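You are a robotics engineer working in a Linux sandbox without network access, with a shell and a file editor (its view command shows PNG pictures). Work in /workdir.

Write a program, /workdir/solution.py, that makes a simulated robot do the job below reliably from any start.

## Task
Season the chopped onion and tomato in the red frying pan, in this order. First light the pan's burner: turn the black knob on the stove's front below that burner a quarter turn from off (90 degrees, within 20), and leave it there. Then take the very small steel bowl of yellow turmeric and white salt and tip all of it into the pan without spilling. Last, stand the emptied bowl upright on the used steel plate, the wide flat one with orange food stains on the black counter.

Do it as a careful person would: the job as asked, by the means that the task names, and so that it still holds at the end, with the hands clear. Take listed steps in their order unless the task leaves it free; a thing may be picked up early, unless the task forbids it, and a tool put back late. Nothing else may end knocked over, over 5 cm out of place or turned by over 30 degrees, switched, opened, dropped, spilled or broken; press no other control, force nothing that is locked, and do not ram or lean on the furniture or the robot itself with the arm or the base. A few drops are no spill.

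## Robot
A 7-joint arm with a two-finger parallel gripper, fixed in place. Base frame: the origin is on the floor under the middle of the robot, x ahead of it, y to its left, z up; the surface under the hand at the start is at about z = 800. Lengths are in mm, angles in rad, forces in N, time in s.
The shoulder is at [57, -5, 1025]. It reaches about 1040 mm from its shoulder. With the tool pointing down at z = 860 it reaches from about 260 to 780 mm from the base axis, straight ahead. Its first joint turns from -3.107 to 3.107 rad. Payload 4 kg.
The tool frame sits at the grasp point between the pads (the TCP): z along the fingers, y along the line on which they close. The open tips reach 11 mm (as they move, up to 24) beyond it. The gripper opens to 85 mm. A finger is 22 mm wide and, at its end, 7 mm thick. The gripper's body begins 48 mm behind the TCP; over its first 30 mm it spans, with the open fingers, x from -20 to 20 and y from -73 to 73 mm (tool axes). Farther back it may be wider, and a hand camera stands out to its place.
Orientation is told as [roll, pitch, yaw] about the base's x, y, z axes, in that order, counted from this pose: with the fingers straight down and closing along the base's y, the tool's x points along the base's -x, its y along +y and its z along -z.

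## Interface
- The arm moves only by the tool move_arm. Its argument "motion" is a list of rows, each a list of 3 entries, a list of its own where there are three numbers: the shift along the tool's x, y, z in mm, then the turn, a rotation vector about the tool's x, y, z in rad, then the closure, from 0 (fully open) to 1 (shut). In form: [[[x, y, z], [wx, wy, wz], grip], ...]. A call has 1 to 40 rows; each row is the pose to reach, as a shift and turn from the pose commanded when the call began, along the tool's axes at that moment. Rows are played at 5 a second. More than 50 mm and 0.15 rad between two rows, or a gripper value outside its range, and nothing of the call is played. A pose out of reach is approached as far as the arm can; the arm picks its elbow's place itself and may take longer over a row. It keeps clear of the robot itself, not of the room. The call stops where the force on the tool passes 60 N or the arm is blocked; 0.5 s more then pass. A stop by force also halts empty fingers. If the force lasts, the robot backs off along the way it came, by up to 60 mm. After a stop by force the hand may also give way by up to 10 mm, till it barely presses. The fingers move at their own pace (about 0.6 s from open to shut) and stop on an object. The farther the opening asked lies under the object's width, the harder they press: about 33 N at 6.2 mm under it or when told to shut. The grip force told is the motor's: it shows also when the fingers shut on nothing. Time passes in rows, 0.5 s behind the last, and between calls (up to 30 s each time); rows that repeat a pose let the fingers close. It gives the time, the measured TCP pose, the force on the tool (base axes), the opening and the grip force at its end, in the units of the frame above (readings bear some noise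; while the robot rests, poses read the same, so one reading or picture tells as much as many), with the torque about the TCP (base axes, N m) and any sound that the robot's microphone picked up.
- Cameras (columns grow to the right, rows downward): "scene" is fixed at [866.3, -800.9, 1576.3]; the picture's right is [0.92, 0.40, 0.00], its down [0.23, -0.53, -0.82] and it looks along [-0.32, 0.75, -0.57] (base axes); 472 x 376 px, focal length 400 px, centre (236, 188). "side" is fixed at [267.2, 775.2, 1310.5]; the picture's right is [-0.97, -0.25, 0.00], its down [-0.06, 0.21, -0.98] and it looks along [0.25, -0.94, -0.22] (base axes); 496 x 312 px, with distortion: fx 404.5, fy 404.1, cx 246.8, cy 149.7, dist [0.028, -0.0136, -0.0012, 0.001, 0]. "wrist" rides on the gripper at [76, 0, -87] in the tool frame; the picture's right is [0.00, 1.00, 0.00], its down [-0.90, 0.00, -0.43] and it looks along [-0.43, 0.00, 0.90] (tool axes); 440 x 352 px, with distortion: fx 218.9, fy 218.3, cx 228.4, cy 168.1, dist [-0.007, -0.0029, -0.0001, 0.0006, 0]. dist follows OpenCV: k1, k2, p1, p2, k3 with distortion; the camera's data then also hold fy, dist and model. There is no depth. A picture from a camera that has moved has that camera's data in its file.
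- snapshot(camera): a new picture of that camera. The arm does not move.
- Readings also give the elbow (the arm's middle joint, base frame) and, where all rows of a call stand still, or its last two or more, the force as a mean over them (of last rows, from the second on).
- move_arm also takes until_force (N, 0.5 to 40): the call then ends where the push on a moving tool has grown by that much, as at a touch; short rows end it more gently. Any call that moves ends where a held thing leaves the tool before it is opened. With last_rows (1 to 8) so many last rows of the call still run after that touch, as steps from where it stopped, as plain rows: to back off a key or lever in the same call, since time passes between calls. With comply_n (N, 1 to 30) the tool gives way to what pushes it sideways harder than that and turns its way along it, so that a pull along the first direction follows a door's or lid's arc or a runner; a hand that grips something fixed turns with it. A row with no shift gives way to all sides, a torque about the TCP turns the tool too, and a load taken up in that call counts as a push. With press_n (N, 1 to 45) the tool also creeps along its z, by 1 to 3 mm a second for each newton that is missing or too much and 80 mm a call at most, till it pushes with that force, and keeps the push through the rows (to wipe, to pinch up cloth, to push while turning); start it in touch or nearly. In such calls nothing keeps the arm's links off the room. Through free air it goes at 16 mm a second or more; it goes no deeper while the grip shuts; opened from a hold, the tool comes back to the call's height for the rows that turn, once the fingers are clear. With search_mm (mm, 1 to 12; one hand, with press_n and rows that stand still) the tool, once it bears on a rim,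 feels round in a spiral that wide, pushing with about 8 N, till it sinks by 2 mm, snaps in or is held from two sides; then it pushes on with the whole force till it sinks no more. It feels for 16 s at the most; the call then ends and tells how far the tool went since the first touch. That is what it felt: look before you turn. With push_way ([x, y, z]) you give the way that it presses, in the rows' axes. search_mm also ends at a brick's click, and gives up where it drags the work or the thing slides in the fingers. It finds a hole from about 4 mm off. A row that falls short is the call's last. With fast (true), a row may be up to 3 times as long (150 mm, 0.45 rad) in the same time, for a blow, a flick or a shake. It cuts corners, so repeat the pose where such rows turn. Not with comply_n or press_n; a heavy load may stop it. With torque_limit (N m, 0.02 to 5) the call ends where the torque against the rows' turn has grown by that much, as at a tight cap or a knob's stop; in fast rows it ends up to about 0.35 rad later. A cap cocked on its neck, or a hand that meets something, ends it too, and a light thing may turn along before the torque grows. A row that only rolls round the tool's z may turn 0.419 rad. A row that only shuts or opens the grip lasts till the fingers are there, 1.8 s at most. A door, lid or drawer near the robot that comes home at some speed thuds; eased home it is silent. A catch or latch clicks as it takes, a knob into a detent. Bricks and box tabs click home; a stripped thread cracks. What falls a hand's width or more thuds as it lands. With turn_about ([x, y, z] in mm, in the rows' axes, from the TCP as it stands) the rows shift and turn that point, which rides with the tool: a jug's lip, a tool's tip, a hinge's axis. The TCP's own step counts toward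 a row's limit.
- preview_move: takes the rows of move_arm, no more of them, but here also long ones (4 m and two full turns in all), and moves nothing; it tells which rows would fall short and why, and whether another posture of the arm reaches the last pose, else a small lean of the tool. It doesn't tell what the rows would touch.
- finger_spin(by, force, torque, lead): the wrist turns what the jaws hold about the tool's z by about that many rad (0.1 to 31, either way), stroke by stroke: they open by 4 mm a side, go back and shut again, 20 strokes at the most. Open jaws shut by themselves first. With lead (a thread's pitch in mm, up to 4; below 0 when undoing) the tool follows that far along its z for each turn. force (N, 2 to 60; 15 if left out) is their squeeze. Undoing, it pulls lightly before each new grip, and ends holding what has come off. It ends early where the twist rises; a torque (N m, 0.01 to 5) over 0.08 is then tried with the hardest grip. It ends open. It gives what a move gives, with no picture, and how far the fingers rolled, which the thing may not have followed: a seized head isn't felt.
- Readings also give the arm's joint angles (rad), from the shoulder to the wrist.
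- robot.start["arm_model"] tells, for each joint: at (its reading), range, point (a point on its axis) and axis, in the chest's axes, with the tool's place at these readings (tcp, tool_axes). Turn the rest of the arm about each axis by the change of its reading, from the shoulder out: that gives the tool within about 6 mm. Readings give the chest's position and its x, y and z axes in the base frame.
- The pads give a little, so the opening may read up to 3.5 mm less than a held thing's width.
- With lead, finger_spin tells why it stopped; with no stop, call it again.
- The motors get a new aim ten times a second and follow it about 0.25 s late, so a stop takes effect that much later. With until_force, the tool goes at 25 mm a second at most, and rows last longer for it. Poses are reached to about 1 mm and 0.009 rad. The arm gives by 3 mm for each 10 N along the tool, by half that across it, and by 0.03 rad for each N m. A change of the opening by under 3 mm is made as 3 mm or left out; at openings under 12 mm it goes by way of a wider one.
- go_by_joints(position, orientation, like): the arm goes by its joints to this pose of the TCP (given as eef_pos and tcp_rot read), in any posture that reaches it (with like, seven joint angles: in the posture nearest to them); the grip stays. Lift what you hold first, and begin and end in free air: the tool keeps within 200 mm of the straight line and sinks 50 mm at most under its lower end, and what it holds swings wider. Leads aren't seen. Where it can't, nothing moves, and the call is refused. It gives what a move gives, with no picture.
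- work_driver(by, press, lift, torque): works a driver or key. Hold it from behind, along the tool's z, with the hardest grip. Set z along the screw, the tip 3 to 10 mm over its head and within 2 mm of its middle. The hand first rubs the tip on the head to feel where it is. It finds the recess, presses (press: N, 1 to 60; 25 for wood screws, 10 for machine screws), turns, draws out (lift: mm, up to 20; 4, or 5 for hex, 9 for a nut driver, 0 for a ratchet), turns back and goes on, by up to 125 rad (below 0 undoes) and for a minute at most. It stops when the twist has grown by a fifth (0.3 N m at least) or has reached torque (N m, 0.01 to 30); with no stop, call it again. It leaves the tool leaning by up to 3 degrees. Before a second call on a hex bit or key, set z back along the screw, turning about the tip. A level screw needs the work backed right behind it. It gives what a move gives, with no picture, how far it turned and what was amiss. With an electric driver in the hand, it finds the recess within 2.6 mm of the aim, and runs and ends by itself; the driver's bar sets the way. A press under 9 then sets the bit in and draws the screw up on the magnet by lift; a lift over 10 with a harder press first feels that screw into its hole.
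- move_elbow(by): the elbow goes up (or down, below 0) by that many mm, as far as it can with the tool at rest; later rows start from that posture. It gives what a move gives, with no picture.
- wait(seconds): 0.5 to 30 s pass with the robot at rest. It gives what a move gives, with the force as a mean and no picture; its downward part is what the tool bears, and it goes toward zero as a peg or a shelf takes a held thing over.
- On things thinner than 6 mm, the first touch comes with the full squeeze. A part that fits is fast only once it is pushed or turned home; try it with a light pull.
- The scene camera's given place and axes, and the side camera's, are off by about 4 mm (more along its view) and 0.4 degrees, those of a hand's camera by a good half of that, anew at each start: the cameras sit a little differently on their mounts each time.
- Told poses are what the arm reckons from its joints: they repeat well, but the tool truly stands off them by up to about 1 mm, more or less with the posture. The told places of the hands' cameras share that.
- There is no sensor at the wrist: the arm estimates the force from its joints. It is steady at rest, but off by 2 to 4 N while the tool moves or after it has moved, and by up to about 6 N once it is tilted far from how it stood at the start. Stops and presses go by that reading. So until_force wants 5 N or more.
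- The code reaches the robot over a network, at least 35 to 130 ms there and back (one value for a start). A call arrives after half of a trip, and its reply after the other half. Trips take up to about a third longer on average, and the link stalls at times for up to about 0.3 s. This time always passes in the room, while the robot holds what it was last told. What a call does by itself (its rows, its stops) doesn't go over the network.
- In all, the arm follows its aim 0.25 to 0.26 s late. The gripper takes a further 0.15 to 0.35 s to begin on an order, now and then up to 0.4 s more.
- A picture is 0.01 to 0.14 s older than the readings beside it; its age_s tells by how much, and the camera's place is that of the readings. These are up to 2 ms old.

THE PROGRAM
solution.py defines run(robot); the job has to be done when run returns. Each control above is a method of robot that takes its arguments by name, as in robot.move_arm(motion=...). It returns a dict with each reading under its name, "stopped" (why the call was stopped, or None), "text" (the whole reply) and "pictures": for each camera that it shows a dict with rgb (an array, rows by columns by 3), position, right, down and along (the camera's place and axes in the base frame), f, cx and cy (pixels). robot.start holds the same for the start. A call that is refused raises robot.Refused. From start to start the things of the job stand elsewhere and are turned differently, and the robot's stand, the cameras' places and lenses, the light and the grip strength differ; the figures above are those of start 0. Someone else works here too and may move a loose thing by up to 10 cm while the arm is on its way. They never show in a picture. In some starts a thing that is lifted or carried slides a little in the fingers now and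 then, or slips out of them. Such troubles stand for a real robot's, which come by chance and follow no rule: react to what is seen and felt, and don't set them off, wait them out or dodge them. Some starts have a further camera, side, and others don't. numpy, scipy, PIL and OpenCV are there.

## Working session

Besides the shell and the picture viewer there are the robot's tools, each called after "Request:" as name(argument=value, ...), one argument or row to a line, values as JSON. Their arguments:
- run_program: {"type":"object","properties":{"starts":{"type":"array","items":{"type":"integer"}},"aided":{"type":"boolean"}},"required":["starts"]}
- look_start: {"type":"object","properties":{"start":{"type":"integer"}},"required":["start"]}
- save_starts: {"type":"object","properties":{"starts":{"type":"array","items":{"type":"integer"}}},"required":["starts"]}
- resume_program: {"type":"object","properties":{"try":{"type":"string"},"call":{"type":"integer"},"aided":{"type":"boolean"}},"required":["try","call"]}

Start 0 reads:
time_s: 0.0
eef_pos: [284.2, -246.8, 1241.4]
tcp_rot: [-0.001, -0.002, 0.003]
force: [0.0, 0.0, 0.0]
moment: [0.0, 0.0, 0.0]
finger_gap: 85.3
finger_force: 0.0
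joint angles: [-0.536, 0.084, 0.349, 1.145, -0.03, 1.916, -2.264]
elbow: [89.0, -24.0, 1444.1]
chest position: [0.1, -0.0, 1024.7]
chest axes: [[1.0, -0.0002, 0.0], [0.0002, 1.0, 0.0], [0.0, 0.0, 1.0]]
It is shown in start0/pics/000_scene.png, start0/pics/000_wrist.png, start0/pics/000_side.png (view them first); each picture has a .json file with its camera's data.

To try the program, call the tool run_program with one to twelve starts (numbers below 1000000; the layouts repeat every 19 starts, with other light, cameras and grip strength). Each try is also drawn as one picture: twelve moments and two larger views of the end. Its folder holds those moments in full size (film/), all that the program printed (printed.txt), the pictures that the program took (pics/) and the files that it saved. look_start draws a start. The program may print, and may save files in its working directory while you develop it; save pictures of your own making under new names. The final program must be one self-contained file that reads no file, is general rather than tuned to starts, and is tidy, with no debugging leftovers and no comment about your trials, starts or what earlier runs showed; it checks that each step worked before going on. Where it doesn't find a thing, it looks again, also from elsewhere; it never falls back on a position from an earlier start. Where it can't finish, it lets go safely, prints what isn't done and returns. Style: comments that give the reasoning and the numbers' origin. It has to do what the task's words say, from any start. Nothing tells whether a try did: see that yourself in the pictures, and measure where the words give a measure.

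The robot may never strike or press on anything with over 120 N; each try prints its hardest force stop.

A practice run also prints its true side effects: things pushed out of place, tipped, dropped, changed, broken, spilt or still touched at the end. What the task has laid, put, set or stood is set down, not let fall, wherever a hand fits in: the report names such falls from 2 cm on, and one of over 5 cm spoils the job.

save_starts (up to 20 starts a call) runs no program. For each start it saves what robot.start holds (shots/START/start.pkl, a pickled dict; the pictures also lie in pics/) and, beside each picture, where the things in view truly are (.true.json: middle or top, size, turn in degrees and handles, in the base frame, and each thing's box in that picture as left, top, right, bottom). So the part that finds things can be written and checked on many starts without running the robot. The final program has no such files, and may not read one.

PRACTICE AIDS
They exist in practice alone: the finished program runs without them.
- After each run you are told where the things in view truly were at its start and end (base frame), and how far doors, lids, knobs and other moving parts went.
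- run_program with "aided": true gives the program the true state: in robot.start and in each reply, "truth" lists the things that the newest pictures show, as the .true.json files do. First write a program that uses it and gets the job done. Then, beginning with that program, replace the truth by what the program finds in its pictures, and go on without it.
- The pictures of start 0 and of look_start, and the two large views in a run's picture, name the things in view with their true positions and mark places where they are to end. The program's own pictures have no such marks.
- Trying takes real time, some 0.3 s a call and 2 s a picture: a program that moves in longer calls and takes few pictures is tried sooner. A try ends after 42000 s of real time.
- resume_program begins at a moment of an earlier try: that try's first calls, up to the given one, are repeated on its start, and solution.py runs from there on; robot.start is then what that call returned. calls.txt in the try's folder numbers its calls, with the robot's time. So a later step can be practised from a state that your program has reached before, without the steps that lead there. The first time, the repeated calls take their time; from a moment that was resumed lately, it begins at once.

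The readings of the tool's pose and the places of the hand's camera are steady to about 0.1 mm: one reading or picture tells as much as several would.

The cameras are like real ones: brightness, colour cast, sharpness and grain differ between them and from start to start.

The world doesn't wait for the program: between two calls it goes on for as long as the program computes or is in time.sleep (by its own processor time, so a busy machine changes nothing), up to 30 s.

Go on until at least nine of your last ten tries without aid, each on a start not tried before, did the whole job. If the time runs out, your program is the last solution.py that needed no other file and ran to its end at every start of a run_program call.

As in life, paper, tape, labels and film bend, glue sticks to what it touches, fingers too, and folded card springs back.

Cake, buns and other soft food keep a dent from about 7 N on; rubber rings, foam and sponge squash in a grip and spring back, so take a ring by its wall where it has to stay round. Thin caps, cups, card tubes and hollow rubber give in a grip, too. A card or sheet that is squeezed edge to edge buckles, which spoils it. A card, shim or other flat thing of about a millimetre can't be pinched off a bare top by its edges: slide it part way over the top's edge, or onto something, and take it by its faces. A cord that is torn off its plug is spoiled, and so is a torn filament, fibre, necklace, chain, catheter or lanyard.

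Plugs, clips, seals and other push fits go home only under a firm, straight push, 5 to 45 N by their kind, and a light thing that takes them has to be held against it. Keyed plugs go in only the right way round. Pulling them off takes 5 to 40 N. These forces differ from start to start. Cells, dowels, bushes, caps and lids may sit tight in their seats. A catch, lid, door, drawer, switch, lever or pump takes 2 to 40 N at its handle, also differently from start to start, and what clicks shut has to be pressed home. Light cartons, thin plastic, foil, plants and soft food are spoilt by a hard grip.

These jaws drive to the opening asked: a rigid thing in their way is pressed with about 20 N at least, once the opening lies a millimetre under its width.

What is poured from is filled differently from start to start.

```bash
cd /workdir; ls -laR . | head -50; cat start0/pics/*.json; nproc; free -g; python3 -c "import cv2, numpy, scipy; print(cv2.__version__, numpy.__version__, scipy.__version__)"; pip list 2>/dev/null
```

```text
.:
total 16
drwxr-xr-x  4 agent agent 4096 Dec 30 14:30 .
drwxr-xr-x 22 root  root  4096 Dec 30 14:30 ..
drwxr-xr-x  2 agent agent 4096 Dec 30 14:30 pics
drwxr-xr-x  3 agent agent 4096 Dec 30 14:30 start0

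./pics:
total 8
drwxr-xr-x 2 agent agent 4096 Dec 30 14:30 .
drwxr-xr-x 4 agent agent 4096 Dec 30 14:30 ..

./start0:
total 12
drwxr-xr-x 3 agent agent 4096 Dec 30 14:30 .
drwxr-xr-x 4 agent agent 4096 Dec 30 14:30 ..
drwxr-xr-x 2 agent agent 4096 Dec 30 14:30 pics

./start0/pics:
total 776
drwxr-xr-x 2 agent agent   4096 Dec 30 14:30 .
drwxr-xr-x 3 agent agent   4096 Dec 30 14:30 ..
-rw-r--r-- 1 agent agent    194 Jan  1  1970 000_scene.json
-rw-r--r-- 1 agent agent 319079 Jan  1  1970 000_scene.png
-rw-r--r-- 1 agent agent    273 Jan  1  1970 000_side.json
-rw-r--r-- 1 agent agent 218911 Jan  1  1970 000_side.png
-rw-r--r-- 1 agent agent    275 Jan  1  1970 000_wrist.json
-rw-r--r-- 1 agent agent 231842 Jan  1  1970 000_wrist.png
{"position": [866.3, -800.9, 1576.3], "right": [0.918, 0.3966, 0.0], "down": [0.2276, -0.5269, -0.8189], "along": [-0.3247, 0.7517, -0.574], "f": 400.2, "cx": 236.0, "cy": 188.0, "age_s": 0.118}{"position": [267.2, 775.2, 1310.5], "right": [-0.9678, -0.2517, 0.0], "down": [-0.0555, 0.2135, -0.9754], "along": [0.2455, -0.944, -0.2206], "f": 404.5, "cx": 246.8, "cy": 149.7, "fy": 404.1, "dist": [0.028, -0.0136, -0.0012, 0.001, 0], "model": "radial", "age_s": 0.101}{"position": [208.0, -247.5, 1328.4], "right": [-0.0038, 1.0, -0.0027], "down": [0.9018, 0.0046, 0.4322], "along": [0.4322, -0.0008, -0.9018], "f": 218.9, "cx": 228.4, "cy": 168.1, "fy": 218.3, "dist": [-0.007, -0.0029, -0.0001, 0.0006, 0], "model": "radial", "age_s": 0.051}2
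               total        used        free      shared  buff/cache   available
Mem:               3           0           3           0           0           3
Swap:              0           0           0
4.12.0 2.3.5 1.16.1
```

View /workdir/start0/pics/000_scene.png

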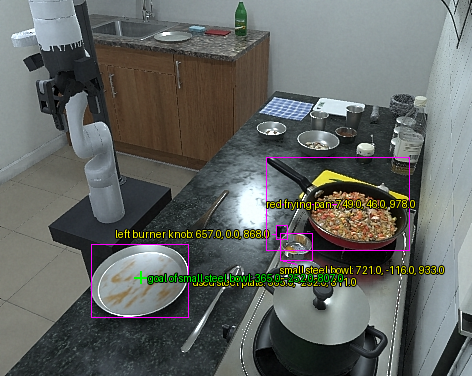

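View /workdir/start0/pics/000_wrist.png

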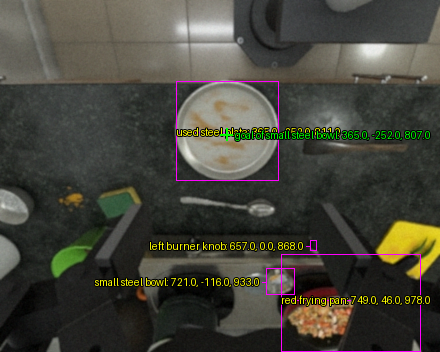

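View /workdir/start0/pics/000_side.png

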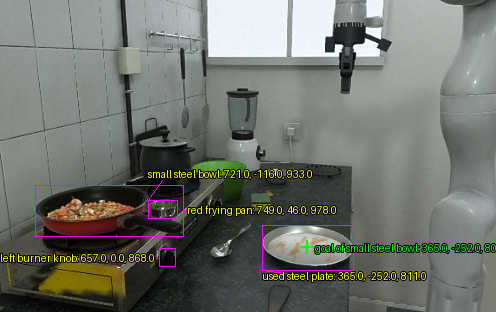

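Request:
save_starts(
  starts=[0,1,2,3,4,5,6,7,8,9,10,11,12,13,14,15,16,17,18],
)

```text
shots/0: start.pkl, pics/000_scene.true.json, pics/000_wrist.true.json, pics/000_side.true.json
shots/1: start.pkl, pics/000_scene.true.json, pics/000_wrist.true.json, pics/000_side.true.json
shots/2: start.pkl, pics/000_scene.true.json, pics/000_wrist.true.json, pics/000_side.true.json
shots/3: start.pkl, pics/000_scene.true.json, pics/000_wrist.true.json, pics/000_side.true.json
shots/4: start.pkl, pics/000_scene.true.json, pics/000_wrist.true.json, pics/000_side.true.json
shots/5: start.pkl, pics/000_scene.true.json, pics/000_wrist.true.json, pics/000_side.true.json
shots/6: start.pkl, pics/000_scene.true.json, pics/000_wrist.true.json, pics/000_side.true.json
shots/7: start.pkl, pics/000_scene.true.json, pics/000_wrist.true.json, pics/000_side.true.json
shots/8: start.pkl, pics/000_scene.true.json, pics/000_wrist.true.json, pics/000_side.true.json
shots/9: start.pkl, pics/000_scene.true.json, pics/000_wrist.true.json, pics/000_side.true.json
shots/10: start.pkl, pics/000_scene.true.json, pics/000_wrist.true.json, pics/000_side.true.json
shots/11: start.pkl, pics/000_scene.true.json, pics/000_wrist.true.json, pics/000_side.true.json
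shots/12: start.pkl, pics/000_scene.true.json, pics/000_wrist.true.json, pics/000_side.true.json
shots/13: start.pkl, pics/000_scene.true.json, pics/000_wrist.true.json, pics/000_side.true.json
shots/14: start.pkl, pics/000_scene.true.json, pics/000_wrist.true.json, pics/000_side.true.json
shots/15: start.pkl, pics/000_scene.true.json, pics/000_wrist.true.json, pics/000_side.true.json
shots/16: start.pkl, pics/000_scene.true.json, pics/000_wrist.true.json, pics/000_side.true.json
shots/17: start.pkl, pics/000_scene.true.json, pics/000_wrist.true.json, pics/000_side.true.json
shots/18: start.pkl, pics/000_scene.true.json, pics/000_wrist.true.json, pics/000_side.true.json
```

```bash
cd /workdir; ls shots/0 shots/0/pics; cat shots/0/pics/*.true.json; python3 -c "
import pickle
d=pickle.load(open('shots/0/start.pkl','rb'))
for k,v in d.items():
    if k=='pictures':
        for c,p in v.items(): print(c,{a:(b if a!='rgb' else b.shape) for a,b in p.items()})
    else: print(k,v)
"
```

```text
shots/0:
pics
start.pkl

shots/0/pics:
000_scene.json
000_scene.png
000_scene.true.json
000_side.json
000_side.png
000_side.true.json
000_wrist.json
000_wrist.png
000_wrist.true.json
{"time_s": 0.0, "things": [{"name": "left burner knob", "centre": [657.0, 0.0, 868.0], "handles": [[646.0, 0.0, 868.0]], "moves": "turns", "axis": [-1.0, 0.0, 0.0], "pivot": [667.0, 0.0, 868.0], "now": 0.0, "shut_open": [0.0, 180.0], "box": [276, 225, 287, 239]}, {"name": "small steel bowl", "centre": [721.0, -116.0, 933.0], "size": [69.0, 67.0, 30.0], "yaw": -90.0, "tilt": 1, "foot_top_z": [917.0, 948.0], "box": [280, 233, 312, 260]}, {"name": "red frying pan", "centre": [749.0, 46.0, 978.0], "size": [408.0, 234.0, 65.0], "yaw": 155.0, "tilt": 0, "foot_top_z": [946.0, 1011.0], "handles": [[628.0, 102.0,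 996.0]], "box": [266, 157, 409, 250]}, {"name": "used steel plate", "centre": [365.0, -252.0, 811.0], "size": [238.0, 238.0, 21.0], "yaw": 77.0, "tilt": 0, "foot_top_z": [800.0, 821.0], "box": [91, 244, 188, 317]}]}{"time_s": 0.0, "things": [{"name": "left burner knob", "centre": [657.0, 0.0, 868.0], "handles": [[646.0, 0.0, 868.0]], "moves": "turns", "axis": [-1.0, 0.0, 0.0], "pivot": [667.0, 0.0, 868.0], "now": 0.0, "shut_open": [0.0, 180.0], "box": [159, 248, 175, 266]}, {"name": "small steel bowl", "centre": [721.0, -116.0, 933.0], "size": [69.0, 67.0, 30.0], "yaw": -90.0, "tilt": 1, "foot_top_z": [917.0, 948.0], "box": [148, 200, 177, 218]}, {"name": "red frying pan", "centre": [749.0, 46.0, 978.0], "size": [408.0, 234.0, 65.0], "yaw": 155.0, "tilt": 0, "foot_top_z": [946.0, 1011.0], "handles": [[628.0, 102.0, 996.0]], "box": [35, 185, 183, 236]}, {"name": "used steel plate", "centre": [365.0, -252.0, 811.0], "size": [238.0, 238.0, 21.0], "yaw": 77.0, "tilt": 0, "foot_top_z": [800.0, 821.0], "box": [262, 225, 353, 270]}]}{"time_s": 0.0, "things": [{"name": "left burner knob", "centre": [657.0, 0.0, 868.0], "handles": [[646.0, 0.0, 868.0]], "moves": "turns", "axis": [-1.0, 0.0, 0.0], "pivot": [667.0, 0.0, 868.0], "now": 0.0, "shut_open": [0.0, 180.0], "box": [310, 240, 316, 250]}, {"name": "small steel bowl", "centre": [721.0, -116.0, 933.0], "size": [69.0, 67.0, 30.0], "yaw": -90.0, "tilt": 1, "foot_top_z": [917.0, 948.0], "box": [266, 268, 294, 294]}, {"name": "red frying pan", "centre": [749.0, 46.0, 978.0], "size": [408.0, 234.0, 65.0], "yaw": 155.0, "tilt": 0, "foot_top_z": [946.0, 1011.0], "handles": [[628.0, 102.0, 996.0]], "box": [281, 254, 420, 351]}, {"name": "used steel plate", "centre": [365.0, -252.0, 811.0], "size": [238.0, 238.0, 21.0], "yaw": 77.0, "tilt":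 0, "foot_top_z": [800.0, 821.0], "box": [176, 81, 278, 180]}]}stopped None
text time_s: 0.0
eef_pos: [284.2, -246.8, 1241.4]
tcp_rot: [-0.001, -0.002, 0.003]
force: [0.0, 0.0, 0.0]
moment: [0.0, 0.0, 0.0]
finger_gap: 85.3
finger_force: 0.0
joint angles: [-0.536, 0.084, 0.349, 1.145, -0.03, 1.916, -2.264]
elbow: [89.0, -24.0, 1444.1]
chest position: [0.1, -0.0, 1024.7]
chest axes: [[1.0, -0.0002, 0.0], [0.0002, 1.0, 0.0], [0.0, 0.0, 1.0]]
time_s 0.0
eef_pos [284.2, -246.8, 1241.4]
tcp_rot [-0.001, -0.002, 0.003]
force [0.0, 0.0, 0.0]
moment [0.0, 0.0, 0.0]
finger_gap 85.3
finger_force 0.0
joint angles [-0.536, 0.084, 0.349, 1.145, -0.03, 1.916, -2.264]
elbow [89.0, -24.0, 1444.1]
chest position [0.1, -0.0, 1024.7]
chest axes [[1.0, -0.0002, 0.0], [0.0002, 1.0, 0.0], [0.0, 0.0, 1.0]]
scene {'position': array([ 866.3, -800.9, 1576.3]), 'right': array([0.918 , 0.3966, 0.    ]), 'down': array([ 0.2276, -0.5269, -0.8189]), 'along': array([-0.3247,  0.7517, -0.574 ]), 'f': 400.2, 'cx': 236.0, 'cy': 188.0, 'age_s': 0.118, 'rgb': (376, 472, 3)}
wrist {'position': array([ 208. , -247.5, 1328.4]), 'right': array([-0.0038,  1.    , -0.0027]), 'down': array([0.9018, 0.0046, 0.4322]), 'along': array([ 4.322e-01, -8.000e-04, -9.018e-01]), 'f': 218.9, 'cx': 228.4, 'cy': 168.1, 'fy': 218.3, 'dist': array([-0.007 , -0.0029, -0.0001,  0.0006,  0.    ]), 'model': 'radial', 'age_s': 0.051, 'rgb': (352, 440, 3)}
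side {'position': array([ 267.2,  775.2, 1310.5]), 'right': array([-0.9678, -0.2517,  0.    ]), 'down': array([-0.0555,  0.2135, -0.9754]), 'along': array([ 0.2455, -0.944 , -0.2206]), 'f': 404.5, 'cx': 246.8, 'cy': 149.7, 'fy': 404.1, 'dist': array([ 0.028 , -0.0136, -0.0012,  0.001 ,  0.    ]), 'model': 'radial', 'age_s': 0.101, 'rgb': (312, 496, 3)}
arm_model {'at': [-0.53564, 0.0829, 0.34872, 1.14424, -0.02932, 1.91707, -2.26456], 'range': [[-3.05433, 3.05433], [-2.19911, 2.19911], [-3.05433, 3.05433], [0.03491, 2.53073], [-3.05433, 3.05433], [-2.04204, 2.04204], [-3.05433, 3.05433]], 'point': [[60.0, 0.0, -128.4], [57.3, -4.6, 0.0], [69.0, -19.0, 209.7], [88.9, -23.9, 419.1], [219.7, -169.9, 490.1], [283.8, -246.1, 526.3], [284.1, -246.3, 358.8]], 'axis': [[0.0, 0.0, 1.0], [0.5104, 0.8599, 0.0], [-0.0713, 0.0423, -0.9966], [0.7725, 0.6344, -0.0283], [-0.604, 0.7202, -0.3414], [0.7664, 0.6424, -0.0007], [-0.0009, 0.0022, 1.0]], 'slides': [False, False, False, False, False, False, False], 'tcp': [284.2, -246.6, 216.8], 'tool_axes': [[-1.0, -0.0039, -0.0009], [-0.0039, 1.0, -0.0022], [0.0009, -0.0022, -1.0]]}
```

```bash
cd /workdir; cat > tools_sum.py <<'E'
import json,pickle,glob,sys
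for s in sorted(int(x.split('/')[1]) for x in glob.glob('shots/*')):
    d=pickle.load(open(f'shots/{s}/start.pkl','rb'))
    th={}
    for f in glob.glob(f'shots/{s}/pics/*.true.json'):
        for t in json.load(open(f))['things']: th[t['name']]=t
    print(s,'eef',d['eef_pos'],d['tcp_rot'],'chest',d['chest position'],{c:(p['rgb'].shape[:2],round(p['f'])) for c,p in d['pictures'].items()}, d['pictures']['scene']['position'])
    for n,t in sorted(th.items()):
        print('    ',n,{k:v for k,v in t.items() if k not in('name','box','moves')})
E
python3 tools_sum.py
```

```text
0 eef [284.2, -246.8, 1241.4] [-0.001, -0.002, 0.003] chest [0.1, -0.0, 1024.7] {'scene': ((376, 472), 400), 'wrist': ((352, 440), 219), 'side': ((312, 496), 404)} [ 866.3 -800.9 1576.3]
     left burner knob {'centre': [657.0, 0.0, 868.0], 'handles': [[646.0, 0.0, 868.0]], 'axis': [-1.0, 0.0, 0.0], 'pivot': [667.0, 0.0, 868.0], 'now': 0.0, 'shut_open': [0.0, 180.0]}
     red frying pan {'centre': [749.0, 46.0, 978.0], 'size': [408.0, 234.0, 65.0], 'yaw': 155.0, 'tilt': 0, 'foot_top_z': [946.0, 1011.0], 'handles': [[628.0, 102.0, 996.0]]}
     small steel bowl {'centre': [721.0, -116.0, 933.0], 'size': [69.0, 67.0, 30.0], 'yaw': -90.0, 'tilt': 1, 'foot_top_z': [917.0, 948.0]}
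     used steel plate {'centre': [365.0, -252.0, 811.0], 'size': [238.0, 238.0, 21.0], 'yaw': 77.0, 'tilt': 0, 'foot_top_z': [800.0, 821.0]}
1 eef [355.7, -122.2, 1241.3] [0.0, 0.0, 0.0] chest [0.1, 0.2, 1024.8] {'scene': ((376, 472), 316), 'wrist': ((352, 440), 219), 'side': ((312, 496), 397)} [ 275.9 -757.2 1811.4]
     left burner knob {'centre': [657.0, -50.0, 868.0], 'handles': [[646.0, -50.0, 868.0]], 'axis': [-1.0, 0.0, 0.0], 'pivot': [667.0, -50.0, 868.0], 'now': 0.0, 'shut_open': [0.0, 180.0]}
     red frying pan {'centre': [749.0, -4.0, 978.0], 'size': [408.0, 234.0, 65.0], 'yaw': 155.0, 'tilt': 0, 'foot_top_z': [946.0, 1011.0], 'handles': [[628.0, 52.0, 996.0]]}
     small steel bowl {'centre': [721.0, -166.0, 933.0], 'size': [69.0, 67.0, 30.0], 'yaw': -90.0, 'tilt': 1, 'foot_top_z': [917.0, 948.0]}
     used steel plate {'centre': [380.0, -486.0, 811.0], 'size': [238.0, 238.0, 21.0], 'yaw': 179.0, 'tilt': 0, 'foot_top_z': [800.0, 821.0]}
2 eef [363.9, -95.7, 1241.7] [0.0, 0.0, 0.0] chest [-0.1, -0.2, 1024.8] {'scene': ((376, 472), 320), 'wrist': ((352, 440), 219), 'side': ((312, 496), 408)} [ 126.1 -504.1 1801.1]
     left burner knob {'centre': [657.0, 0.0, 868.0], 'handles': [[646.0, 0.0, 868.0]], 'axis': [-1.0, 0.0, 0.0], 'pivot': [667.0, 0.0, 868.0], 'now': 0.0, 'shut_open': [0.0, 180.0]}
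     red frying pan {'centre': [749.0, 46.0, 978.0], 'size': [408.0, 234.0, 65.0], 'yaw': 155.0, 'tilt': 0, 'foot_top_z': [946.0, 1011.0], 'handles': [[628.0, 102.0, 996.0]]}
     small steel bowl {'centre': [721.0, -116.0, 933.0], 'size': [69.0, 67.0, 30.0], 'yaw': -90.0, 'tilt': 1, 'foot_top_z': [917.0, 948.0]}
     used steel plate {'centre': [361.0, -266.0, 811.0], 'size': [238.0, 238.0, 21.0], 'yaw': 171.0, 'tilt': 0, 'foot_top_z': [800.0, 821.0]}
3 eef [406.7, 214.7, 1241.5] [0.002, 0.0, 0.0] chest [0.0, -0.1, 1024.7] {'scene': ((376, 472), 315), 'wrist': ((352, 440), 219), 'side': ((312, 496), 387)} [ -22.8 -737.3 1555.4]
     left burner knob {'centre': [657.0, 0.0, 868.0], 'handles': [[646.0, 0.0, 868.0]], 'axis': [-1.0, 0.0, 0.0], 'pivot': [667.0, 0.0, 868.0], 'now': 0.0, 'shut_open': [0.0, 180.0]}
     red frying pan {'centre': [749.0, 46.0, 978.0], 'size': [408.0, 234.0, 65.0], 'yaw': 155.0, 'tilt': 0, 'foot_top_z': [946.0, 1011.0], 'handles': [[628.0, 102.0, 996.0]]}
     small steel bowl {'centre': [721.0, -116.0, 933.0], 'size': [69.0, 67.0, 30.0], 'yaw': -90.0, 'tilt': 1, 'foot_top_z': [917.0, 948.0]}
     used steel plate {'centre': [364.0, -396.0, 811.0], 'size': [238.0, 238.0, 21.0], 'yaw': 86.0, 'tilt': 0, 'foot_top_z': [800.0, 821.0]}
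4 eef [248.1, -282.5, 1241.7] [0.0, 0.0, 0.0] chest [-0.1, 0.0, 1024.8] {'scene': ((376, 472), 366), 'wrist': ((352, 440), 219), 'side': ((312, 496), 298)} [ 628.2 -811.9 1698.4]
     left burner knob {'centre': [607.0, 0.0, 868.0], 'handles': [[596.0, 0.0, 868.0]], 'axis': [-1.0, 0.0, 0.0], 'pivot': [617.0, 0.0, 868.0], 'now': 0.0, 'shut_open': [0.0, 180.0]}
     red frying pan {'centre': [699.0, 46.0, 978.0], 'size': [408.0, 234.0, 65.0], 'yaw': 155.0, 'tilt': 0, 'foot_top_z': [946.0, 1011.0], 'handles': [[578.0, 102.0, 996.0]]}
     small steel bowl {'centre': [671.0, -116.0, 933.0], 'size': [69.0, 67.0, 30.0], 'yaw': -90.0, 'tilt': 1, 'foot_top_z': [917.0, 948.0]}
     used steel plate {'centre': [328.0, -334.0, 811.0], 'size': [238.0, 238.0, 21.0], 'yaw': 173.0, 'tilt': 0, 'foot_top_z': [800.0, 821.0]}
5 eef [352.0, -132.1, 1241.3] [0.004, -0.002, 0.0] chest [-0.2, 0.0, 1024.9] {'scene': ((376, 472), 405), 'wrist': ((352, 440), 219), 'side': ((312, 496), 295)} [ 776.9 -715.4 1795.7]
     left burner knob {'centre': [607.0, 0.0, 868.0], 'handles': [[596.0, 0.0, 868.0]], 'axis': [-1.0, 0.0, 0.0], 'pivot': [617.0, 0.0, 868.0], 'now': 0.0, 'shut_open': [0.0, 180.0]}
     red frying pan {'centre': [699.0, 46.0, 978.0], 'size': [408.0, 234.0, 65.0], 'yaw': 155.0, 'tilt': 0, 'foot_top_z': [946.0, 1011.0], 'handles': [[578.0, 102.0, 996.0]]}
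     small steel bowl {'centre': [671.0, -116.0, 933.0], 'size': [69.0, 67.0, 30.0], 'yaw': -90.0, 'tilt': 1, 'foot_top_z': [917.0, 948.0]}
     used steel plate {'centre': [301.0, -378.0, 811.0], 'size': [238.0, 238.0, 21.0], 'yaw': -171.0, 'tilt': 0, 'foot_top_z': [800.0, 821.0]}
6 eef [376.0, 19.6, 1241.5] [0.0, -0.002, -0.002] chest [-0.2, 0.0, 1025.0] {'scene': ((376, 472), 391), 'wrist': ((352, 440), 219), 'side': ((312, 496), 285)} [ 770.2 -811.4 1683.3]
     left burner knob {'centre': [607.0, 0.0, 868.0], 'handles': [[596.0, 0.0, 868.0]], 'axis': [-1.0, 0.0, 0.0], 'pivot': [617.0, 0.0, 868.0], 'now': 0.0, 'shut_open': [0.0, 180.0]}
     red frying pan {'centre': [699.0, 46.0, 978.0], 'size': [408.0, 234.0, 65.0], 'yaw': 155.0, 'tilt': 0, 'foot_top_z': [946.0, 1011.0], 'handles': [[578.0, 102.0, 996.0]]}
     small steel bowl {'centre': [671.0, -116.0, 933.0], 'size': [69.0, 67.0, 30.0], 'yaw': -90.0, 'tilt': 1, 'foot_top_z': [917.0, 948.0]}
     used steel plate {'centre': [304.0, -342.0, 811.0], 'size': [238.0, 238.0, 21.0], 'yaw': 103.0, 'tilt': 0, 'foot_top_z': [800.0, 821.0]}
     wooden spatula {'centre': [350.0, 71.0, 804.0], 'size': [262.0, 47.0, 8.0], 'yaw': -90.0, 'tilt': 0, 'foot_top_z': [800.0, 808.0], 'handles': [[350.0, 135.0, 804.0]]}
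7 eef [375.6, -25.6, 1241.4] [0.002, 0.0, -0.002] chest [-0.0, 0.2, 1024.8] {'scene': ((376, 472), 396), 'wrist': ((352, 440), 219), 'side': ((312, 496), 294)} [ 742.4 -694.5 1715.5]
     left burner knob {'centre': [607.0, 0.0, 868.0], 'handles': [[596.0, 0.0, 868.0]], 'axis': [-1.0, 0.0, 0.0], 'pivot': [617.0, 0.0, 868.0], 'now': 0.0, 'shut_open': [0.0, 180.0]}
     red frying pan {'centre': [699.0, 46.0, 978.0], 'size': [408.0, 234.0, 65.0], 'yaw': 155.0, 'tilt': 0, 'foot_top_z': [946.0, 1011.0], 'handles': [[578.0, 102.0, 996.0]]}
     small steel bowl {'centre': [671.0, -116.0, 933.0], 'size': [69.0, 67.0, 30.0], 'yaw': -90.0, 'tilt': 1, 'foot_top_z': [917.0, 948.0]}
     used steel plate {'centre': [291.0, -237.0, 811.0], 'size': [238.0, 238.0, 21.0], 'yaw': 176.0, 'tilt': 0, 'foot_top_z': [800.0, 821.0]}
     wooden spatula {'centre': [350.0, 71.0, 804.0], 'size': [262.0, 47.0, 8.0], 'yaw': -90.0, 'tilt': 0, 'foot_top_z': [800.0, 808.0], 'handles': [[350.0, 135.0, 804.0]]}
8 eef [370.3, 63.9, 1241.5] [-0.002, -0.002, -0.002] chest [0.0, -0.1, 1024.8] {'scene': ((376, 472), 508), 'wrist': ((352, 440), 219), 'side': ((312, 496), 296)} [  761.7 -1006.5  2074. ]
     left burner knob {'centre': [607.0, -50.0, 868.0], 'handles': [[596.0, -50.0, 868.0]], 'axis': [-1.0, 0.0, 0.0], 'pivot': [617.0, -50.0, 868.0], 'now': 0.0, 'shut_open': [0.0, 180.0]}
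     red frying pan {'centre': [699.0, -4.0, 978.0], 'size': [408.0, 234.0, 65.0], 'yaw': 155.0, 'tilt': 0, 'foot_top_z': [946.0, 1011.0], 'handles': [[578.0, 52.0, 996.0]]}
     small steel bowl {'centre': [671.0, -166.0, 933.0], 'size': [69.0, 67.0, 30.0], 'yaw': -90.0, 'tilt': 1, 'foot_top_z': [917.0, 948.0]}
     used steel plate {'centre': [322.0, -462.0, 811.0], 'size': [238.0, 238.0, 21.0], 'yaw': 87.0, 'tilt': 0, 'foot_top_z': [800.0, 821.0]}
     wooden spatula {'centre': [350.0, 21.0, 804.0], 'size': [262.0, 47.0, 8.0], 'yaw': -90.0, 'tilt': 0, 'foot_top_z': [800.0, 808.0], 'handles': [[350.0, 85.0, 804.0]]}
9 eef [367.1, -83.0, 1241.4] [0.0, 0.0, 0.0] chest [-0.1, 0.1, 1024.8] {'scene': ((376, 472), 307), 'wrist': ((352, 440), 219), 'side': ((312, 496), 282)} [  -6.  -540.9 1661. ]
     left burner knob {'centre': [657.0, 50.0, 868.0], 'handles': [[646.0, 50.0, 868.0]], 'axis': [-1.0, 0.0, 0.0], 'pivot': [667.0, 50.0, 868.0], 'now': 0.0, 'shut_open': [0.0, 180.0]}
     red frying pan {'centre': [749.0, 96.0, 978.0], 'size': [408.0, 234.0, 65.0], 'yaw': 155.0, 'tilt': 0, 'foot_top_z': [946.0, 1011.0], 'handles': [[628.0, 152.0, 996.0]]}
     small steel bowl {'centre': [721.0, -66.0, 933.0], 'size': [69.0, 67.0, 30.0], 'yaw': -90.0, 'tilt': 1, 'foot_top_z': [917.0, 948.0]}
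     used steel plate {'centre': [387.0, -304.0, 811.0], 'size': [238.0, 238.0, 21.0], 'yaw': 94.0, 'tilt': 0, 'foot_top_z': [800.0, 821.0]}
10 eef [362.9, -98.7, 1241.9] [0.0, -0.003, 0.0] chest [0.0, -0.2, 1024.7] {'scene': ((376, 472), 382), 'wrist': ((352, 440), 219), 'side': ((312, 496), 306)} [ 442.8 -597.4 1836.5]
     left burner knob {'centre': [607.0, 0.0, 868.0], 'handles': [[596.0, 0.0, 868.0]], 'axis': [-1.0, 0.0, 0.0], 'pivot': [617.0, 0.0, 868.0], 'now': 0.0, 'shut_open': [0.0, 180.0]}
     red frying pan {'centre': [699.0, 46.0, 978.0], 'size': [408.0, 234.0, 65.0], 'yaw': 155.0, 'tilt': 0, 'foot_top_z': [946.0, 1011.0], 'handles': [[578.0, 102.0, 996.0]]}
     small steel bowl {'centre': [671.0, -116.0, 933.0], 'size': [69.0, 67.0, 30.0], 'yaw': -90.0, 'tilt': 1, 'foot_top_z': [917.0, 948.0]}
     used steel plate {'centre': [286.0, -227.0, 811.0], 'size': [238.0, 238.0, 21.0], 'yaw': -91.0, 'tilt': 0, 'foot_top_z': [800.0, 821.0]}
11 eef [370.7, -64.1, 1241.4] [0.002, 0.0, 0.0] chest [0.1, -0.2, 1024.9] {'scene': ((376, 472), 311), 'wrist': ((352, 440), 219), 'side': ((312, 496), 422)} [ 141.5 -659.4 1852.2]
     left burner knob {'centre': [607.0, 0.0, 868.0], 'handles': [[596.0, 0.0, 868.0]], 'axis': [-1.0, 0.0, 0.0], 'pivot': [617.0, 0.0, 868.0], 'now': 0.0, 'shut_open': [0.0, 180.0]}
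     red frying pan {'centre': [699.0, 46.0, 978.0], 'size': [408.0, 234.0, 65.0], 'yaw': 155.0, 'tilt': 0, 'foot_top_z': [946.0, 1011.0], 'handles': [[578.0, 102.0, 996.0]]}
     small steel bowl {'centre': [671.0, -116.0, 933.0], 'size': [69.0, 67.0, 30.0], 'yaw': -90.0, 'tilt': 1, 'foot_top_z': [917.0, 948.0]}
     used steel plate {'centre': [301.0, -448.0, 811.0], 'size': [238.0, 238.0, 21.0], 'yaw': 10.0, 'tilt': 0, 'foot_top_z': [800.0, 821.0]}
12 eef [419.7, 187.4, 1241.6] [0.0, 0.0, 0.0] chest [0.0, 0.1, 1025.1] {'scene': ((376, 472), 383), 'wrist': ((352, 440), 219), 'side': ((312, 496), 292)} [ 647.  -850.5 1706.7]
     left burner knob {'centre': [607.0, -50.0, 868.0], 'handles': [[596.0, -50.0, 868.0]], 'axis': [-1.0, 0.0, 0.0], 'pivot': [617.0, -50.0, 868.0], 'now': 0.0, 'shut_open': [0.0, 180.0]}
     red frying pan {'centre': [699.0, -4.0, 978.0], 'size': [408.0, 234.0, 65.0], 'yaw': 155.0, 'tilt': 0, 'foot_top_z': [946.0, 1011.0], 'handles': [[578.0, 52.0, 996.0]]}
     small steel bowl {'centre': [671.0, -166.0, 933.0], 'size': [69.0, 67.0, 30.0], 'yaw': -90.0, 'tilt': 1, 'foot_top_z': [917.0, 948.0]}
     used steel plate {'centre': [294.0, -380.0, 811.0], 'size': [238.0, 238.0, 21.0], 'yaw': -87.0, 'tilt': 0, 'foot_top_z': [800.0, 821.0]}
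13 eef [312.4, -209.0, 1241.9] [0.002, 0.0, 0.002] chest [0.2, -0.1, 1024.7] {'scene': ((376, 472), 379), 'wrist': ((352, 440), 219), 'side': ((312, 496), 315)} [ 534.2 -697.3 1691.7]
     left burner knob {'centre': [607.0, 50.0, 868.0], 'handles': [[596.0, 50.0, 868.0]], 'axis': [-1.0, 0.0, 0.0], 'pivot': [617.0, 50.0, 868.0], 'now': 0.0, 'shut_open': [0.0, 180.0]}
     red frying pan {'centre': [699.0, 96.0, 978.0], 'size': [408.0, 234.0, 65.0], 'yaw': 155.0, 'tilt': 0, 'foot_top_z': [946.0, 1011.0], 'handles': [[578.0, 152.0, 996.0]]}
     small steel bowl {'centre': [671.0, -66.0, 933.0], 'size': [69.0, 67.0, 30.0], 'yaw': -90.0, 'tilt': 1, 'foot_top_z': [917.0, 948.0]}
     used steel plate {'centre': [332.0, -191.0, 811.0], 'size': [238.0, 238.0, 21.0], 'yaw': 93.0, 'tilt': 0, 'foot_top_z': [800.0, 821.0]}
14 eef [325.5, -188.4, 1241.5] [0.0, 0.0, 0.0] chest [-0.0, -0.2, 1024.9] {'scene': ((376, 472), 456), 'wrist': ((352, 440), 219), 'side': ((312, 496), 292)} [  65.9  477.7 1736.6]
     left burner knob {'centre': [607.0, 50.0, 868.0], 'handles': [[596.0, 50.0, 868.0]], 'axis': [-1.0, 0.0, 0.0], 'pivot': [617.0, 50.0, 868.0], 'now': 0.0, 'shut_open': [0.0, 180.0]}
     red frying pan {'centre': [699.0, 96.0, 978.0], 'size': [408.0, 234.0, 65.0], 'yaw': 155.0, 'tilt': 0, 'foot_top_z': [946.0, 1011.0], 'handles': [[578.0, 152.0, 996.0]]}
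     small steel bowl {'centre': [671.0, -66.0, 933.0], 'size': [69.0, 67.0, 30.0], 'yaw': -90.0, 'tilt': 1, 'foot_top_z': [917.0, 948.0]}
     used steel plate {'centre': [303.0, -252.0, 811.0], 'size': [238.0, 238.0, 21.0], 'yaw': -78.0, 'tilt': 0, 'foot_top_z': [800.0, 821.0]}
15 eef [375.9, -21.6, 1241.6] [0.0, -0.002, -0.002] chest [-0.1, -0.0, 1024.8] {'scene': ((376, 472), 309), 'wrist': ((352, 440), 219), 'side': ((312, 496), 433)} [-172.9 -612.6 1593. ]
     left burner knob {'centre': [607.0, -50.0, 868.0], 'handles': [[596.0, -50.0, 868.0]], 'axis': [-1.0, 0.0, 0.0], 'pivot': [617.0, -50.0, 868.0], 'now': 0.0, 'shut_open': [0.0, 180.0]}
     red frying pan {'centre': [699.0, -4.0, 978.0], 'size': [408.0, 234.0, 65.0], 'yaw': 155.0, 'tilt': 0, 'foot_top_z': [946.0, 1011.0], 'handles': [[578.0, 52.0, 996.0]]}
     small steel bowl {'centre': [671.0, -166.0, 933.0], 'size': [69.0, 67.0, 30.0], 'yaw': -90.0, 'tilt': 1, 'foot_top_z': [917.0, 948.0]}
     used steel plate {'centre': [306.0, -378.0, 811.0], 'size': [238.0, 238.0, 21.0], 'yaw': -17.0, 'tilt': 0, 'foot_top_z': [800.0, 821.0]}
     wooden spatula {'centre': [350.0, 21.0, 804.0], 'size': [262.0, 47.0, 8.0], 'yaw': -90.0, 'tilt': 0, 'foot_top_z': [800.0, 808.0], 'handles': [[350.0, 85.0, 804.0]]}
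16 eef [364.3, -94.7, 1241.7] [0.0, -0.002, 0.0] chest [0.1, 0.2, 1024.8] {'scene': ((376, 472), 507), 'wrist': ((352, 440), 219), 'side': ((312, 496), 303)} [ 823.1  434.5 1826.5]
     left burner knob {'centre': [607.0, 50.0, 868.0], 'handles': [[596.0, 50.0, 868.0]], 'axis': [-1.0, 0.0, 0.0], 'pivot': [617.0, 50.0, 868.0], 'now': 0.0, 'shut_open': [0.0, 180.0]}
     red frying pan {'centre': [699.0, 96.0, 978.0], 'size': [408.0, 234.0, 65.0], 'yaw': 155.0, 'tilt': 0, 'foot_top_z': [946.0, 1011.0], 'handles': [[578.0, 152.0, 996.0]]}
     small steel bowl {'centre': [671.0, -66.0, 933.0], 'size': [69.0, 67.0, 30.0], 'yaw': -90.0, 'tilt': 1, 'foot_top_z': [917.0, 948.0]}
     used steel plate {'centre': [318.0, -188.0, 811.0], 'size': [238.0, 238.0, 21.0], 'yaw': 91.0, 'tilt': 0, 'foot_top_z': [800.0, 821.0]}
17 eef [430.5, 161.2, 1241.3] [0.0, 0.0, -0.002] chest [-0.1, 0.1, 1024.7] {'scene': ((376, 472), 350), 'wrist': ((352, 440), 219), 'side': ((312, 496), 426)} [ 327.1 -823.4 1572.3]
     left burner knob {'centre': [657.0, 0.0, 868.0], 'handles': [[646.0, 0.0, 868.0]], 'axis': [-1.0, 0.0, 0.0], 'pivot': [667.0, 0.0, 868.0], 'now': 0.0, 'shut_open': [0.0, 180.0]}
     red frying pan {'centre': [749.0, 46.0, 978.0], 'size': [408.0, 234.0, 65.0], 'yaw': 155.0, 'tilt': 0, 'foot_top_z': [946.0, 1011.0], 'handles': [[628.0, 102.0, 996.0]]}
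     small steel bowl {'centre': [721.0, -116.0, 933.0], 'size': [69.0, 67.0, 30.0], 'yaw': -90.0, 'tilt': 1, 'foot_top_z': [917.0, 948.0]}
     used steel plate {'centre': [355.0, -257.0, 811.0], 'size': [238.0, 238.0, 21.0], 'yaw': 92.0, 'tilt': 0, 'foot_top_z': [800.0, 821.0]}
     wooden spatula {'centre': [400.0, 71.0, 804.0], 'size': [262.0, 47.0, 8.0], 'yaw': -90.0, 'tilt': 0, 'foot_top_z': [800.0, 808.0], 'handles': [[400.0, 135.0, 804.0]]}
18 eef [392.7, 239.4, 1241.4] [0.0, 0.0, -0.002] chest [-0.1, -0.1, 1024.7] {'scene': ((376, 472), 442), 'wrist': ((352, 440), 219), 'side': ((312, 496), 295)} [-164.2 -850.9 1862.4]
     left burner knob {'centre': [607.0, 50.0, 868.0], 'handles': [[596.0, 50.0, 868.0]], 'axis': [-1.0, 0.0, 0.0], 'pivot': [617.0, 50.0, 868.0], 'now': 0.0, 'shut_open': [0.0, 180.0]}
     red frying pan {'centre': [699.0, 96.0, 978.0], 'size': [408.0, 234.0, 65.0], 'yaw': 155.0, 'tilt': 0, 'foot_top_z': [946.0, 1011.0], 'handles': [[578.0, 152.0, 996.0]]}
     small steel bowl {'centre': [671.0, -66.0, 933.0], 'size': [69.0, 67.0, 30.0], 'yaw': -90.0, 'tilt': 1, 'foot_top_z': [917.0, 948.0]}
     used steel plate {'centre': [304.0, -270.0, 811.0], 'size': [238.0, 238.0, 21.0], 'yaw': 7.0, 'tilt': 0, 'foot_top_z': [800.0, 821.0]}
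```

```bash
cd /workdir; mkdir -p v; cat > mont.py <<'E'
import cv2,sys,numpy as np
def mont(ims,cols,out,size=None):
    if size: ims=[cv2.resize(i,size,interpolation=cv2.INTER_CUBIC) for i in ims]
    h=max(i.shape[0] for i in ims);w=max(i.shape[1] for i in ims)
    rows=(len(ims)+cols-1)//cols
    M=np.zeros((rows*h,cols*w,3),np.uint8)
    for k,i in enumerate(ims):
        M[(k//cols)*h:(k//cols)*h+i.shape[0],(k%cols)*w:(k%cols)*w+i.shape[1]]=i
    cv2.imwrite(out,M)
if __name__=='__main__':
    out=sys.argv[1];cols=int(sys.argv[2]);sc=float(sys.argv[3])
    ims=[]
    for f in sys.argv[4:]:
        i=cv2.imread(f); i=cv2.resize(i,None,fx=sc,fy=sc,interpolation=cv2.INTER_CUBIC)
        cv2.putText(i,f[-32:],(3,12),0,0.4,(0,255,255),1); ims.append(i)
    mont(ims,cols,out)
E
python3 mont.py v/a.png 4 1 $(for i in 0 1 2 3 4 5 6 7 8 9 10 11; do echo shots/$i/pics/000_scene.png; done); python3 mont.py v/b.png 4 1 $(for i in 0 1 2 3 4 5 6 7 8 9 10 11; do echo shots/$i/pics/000_wrist.png; done)
```

```text
(no output)
```

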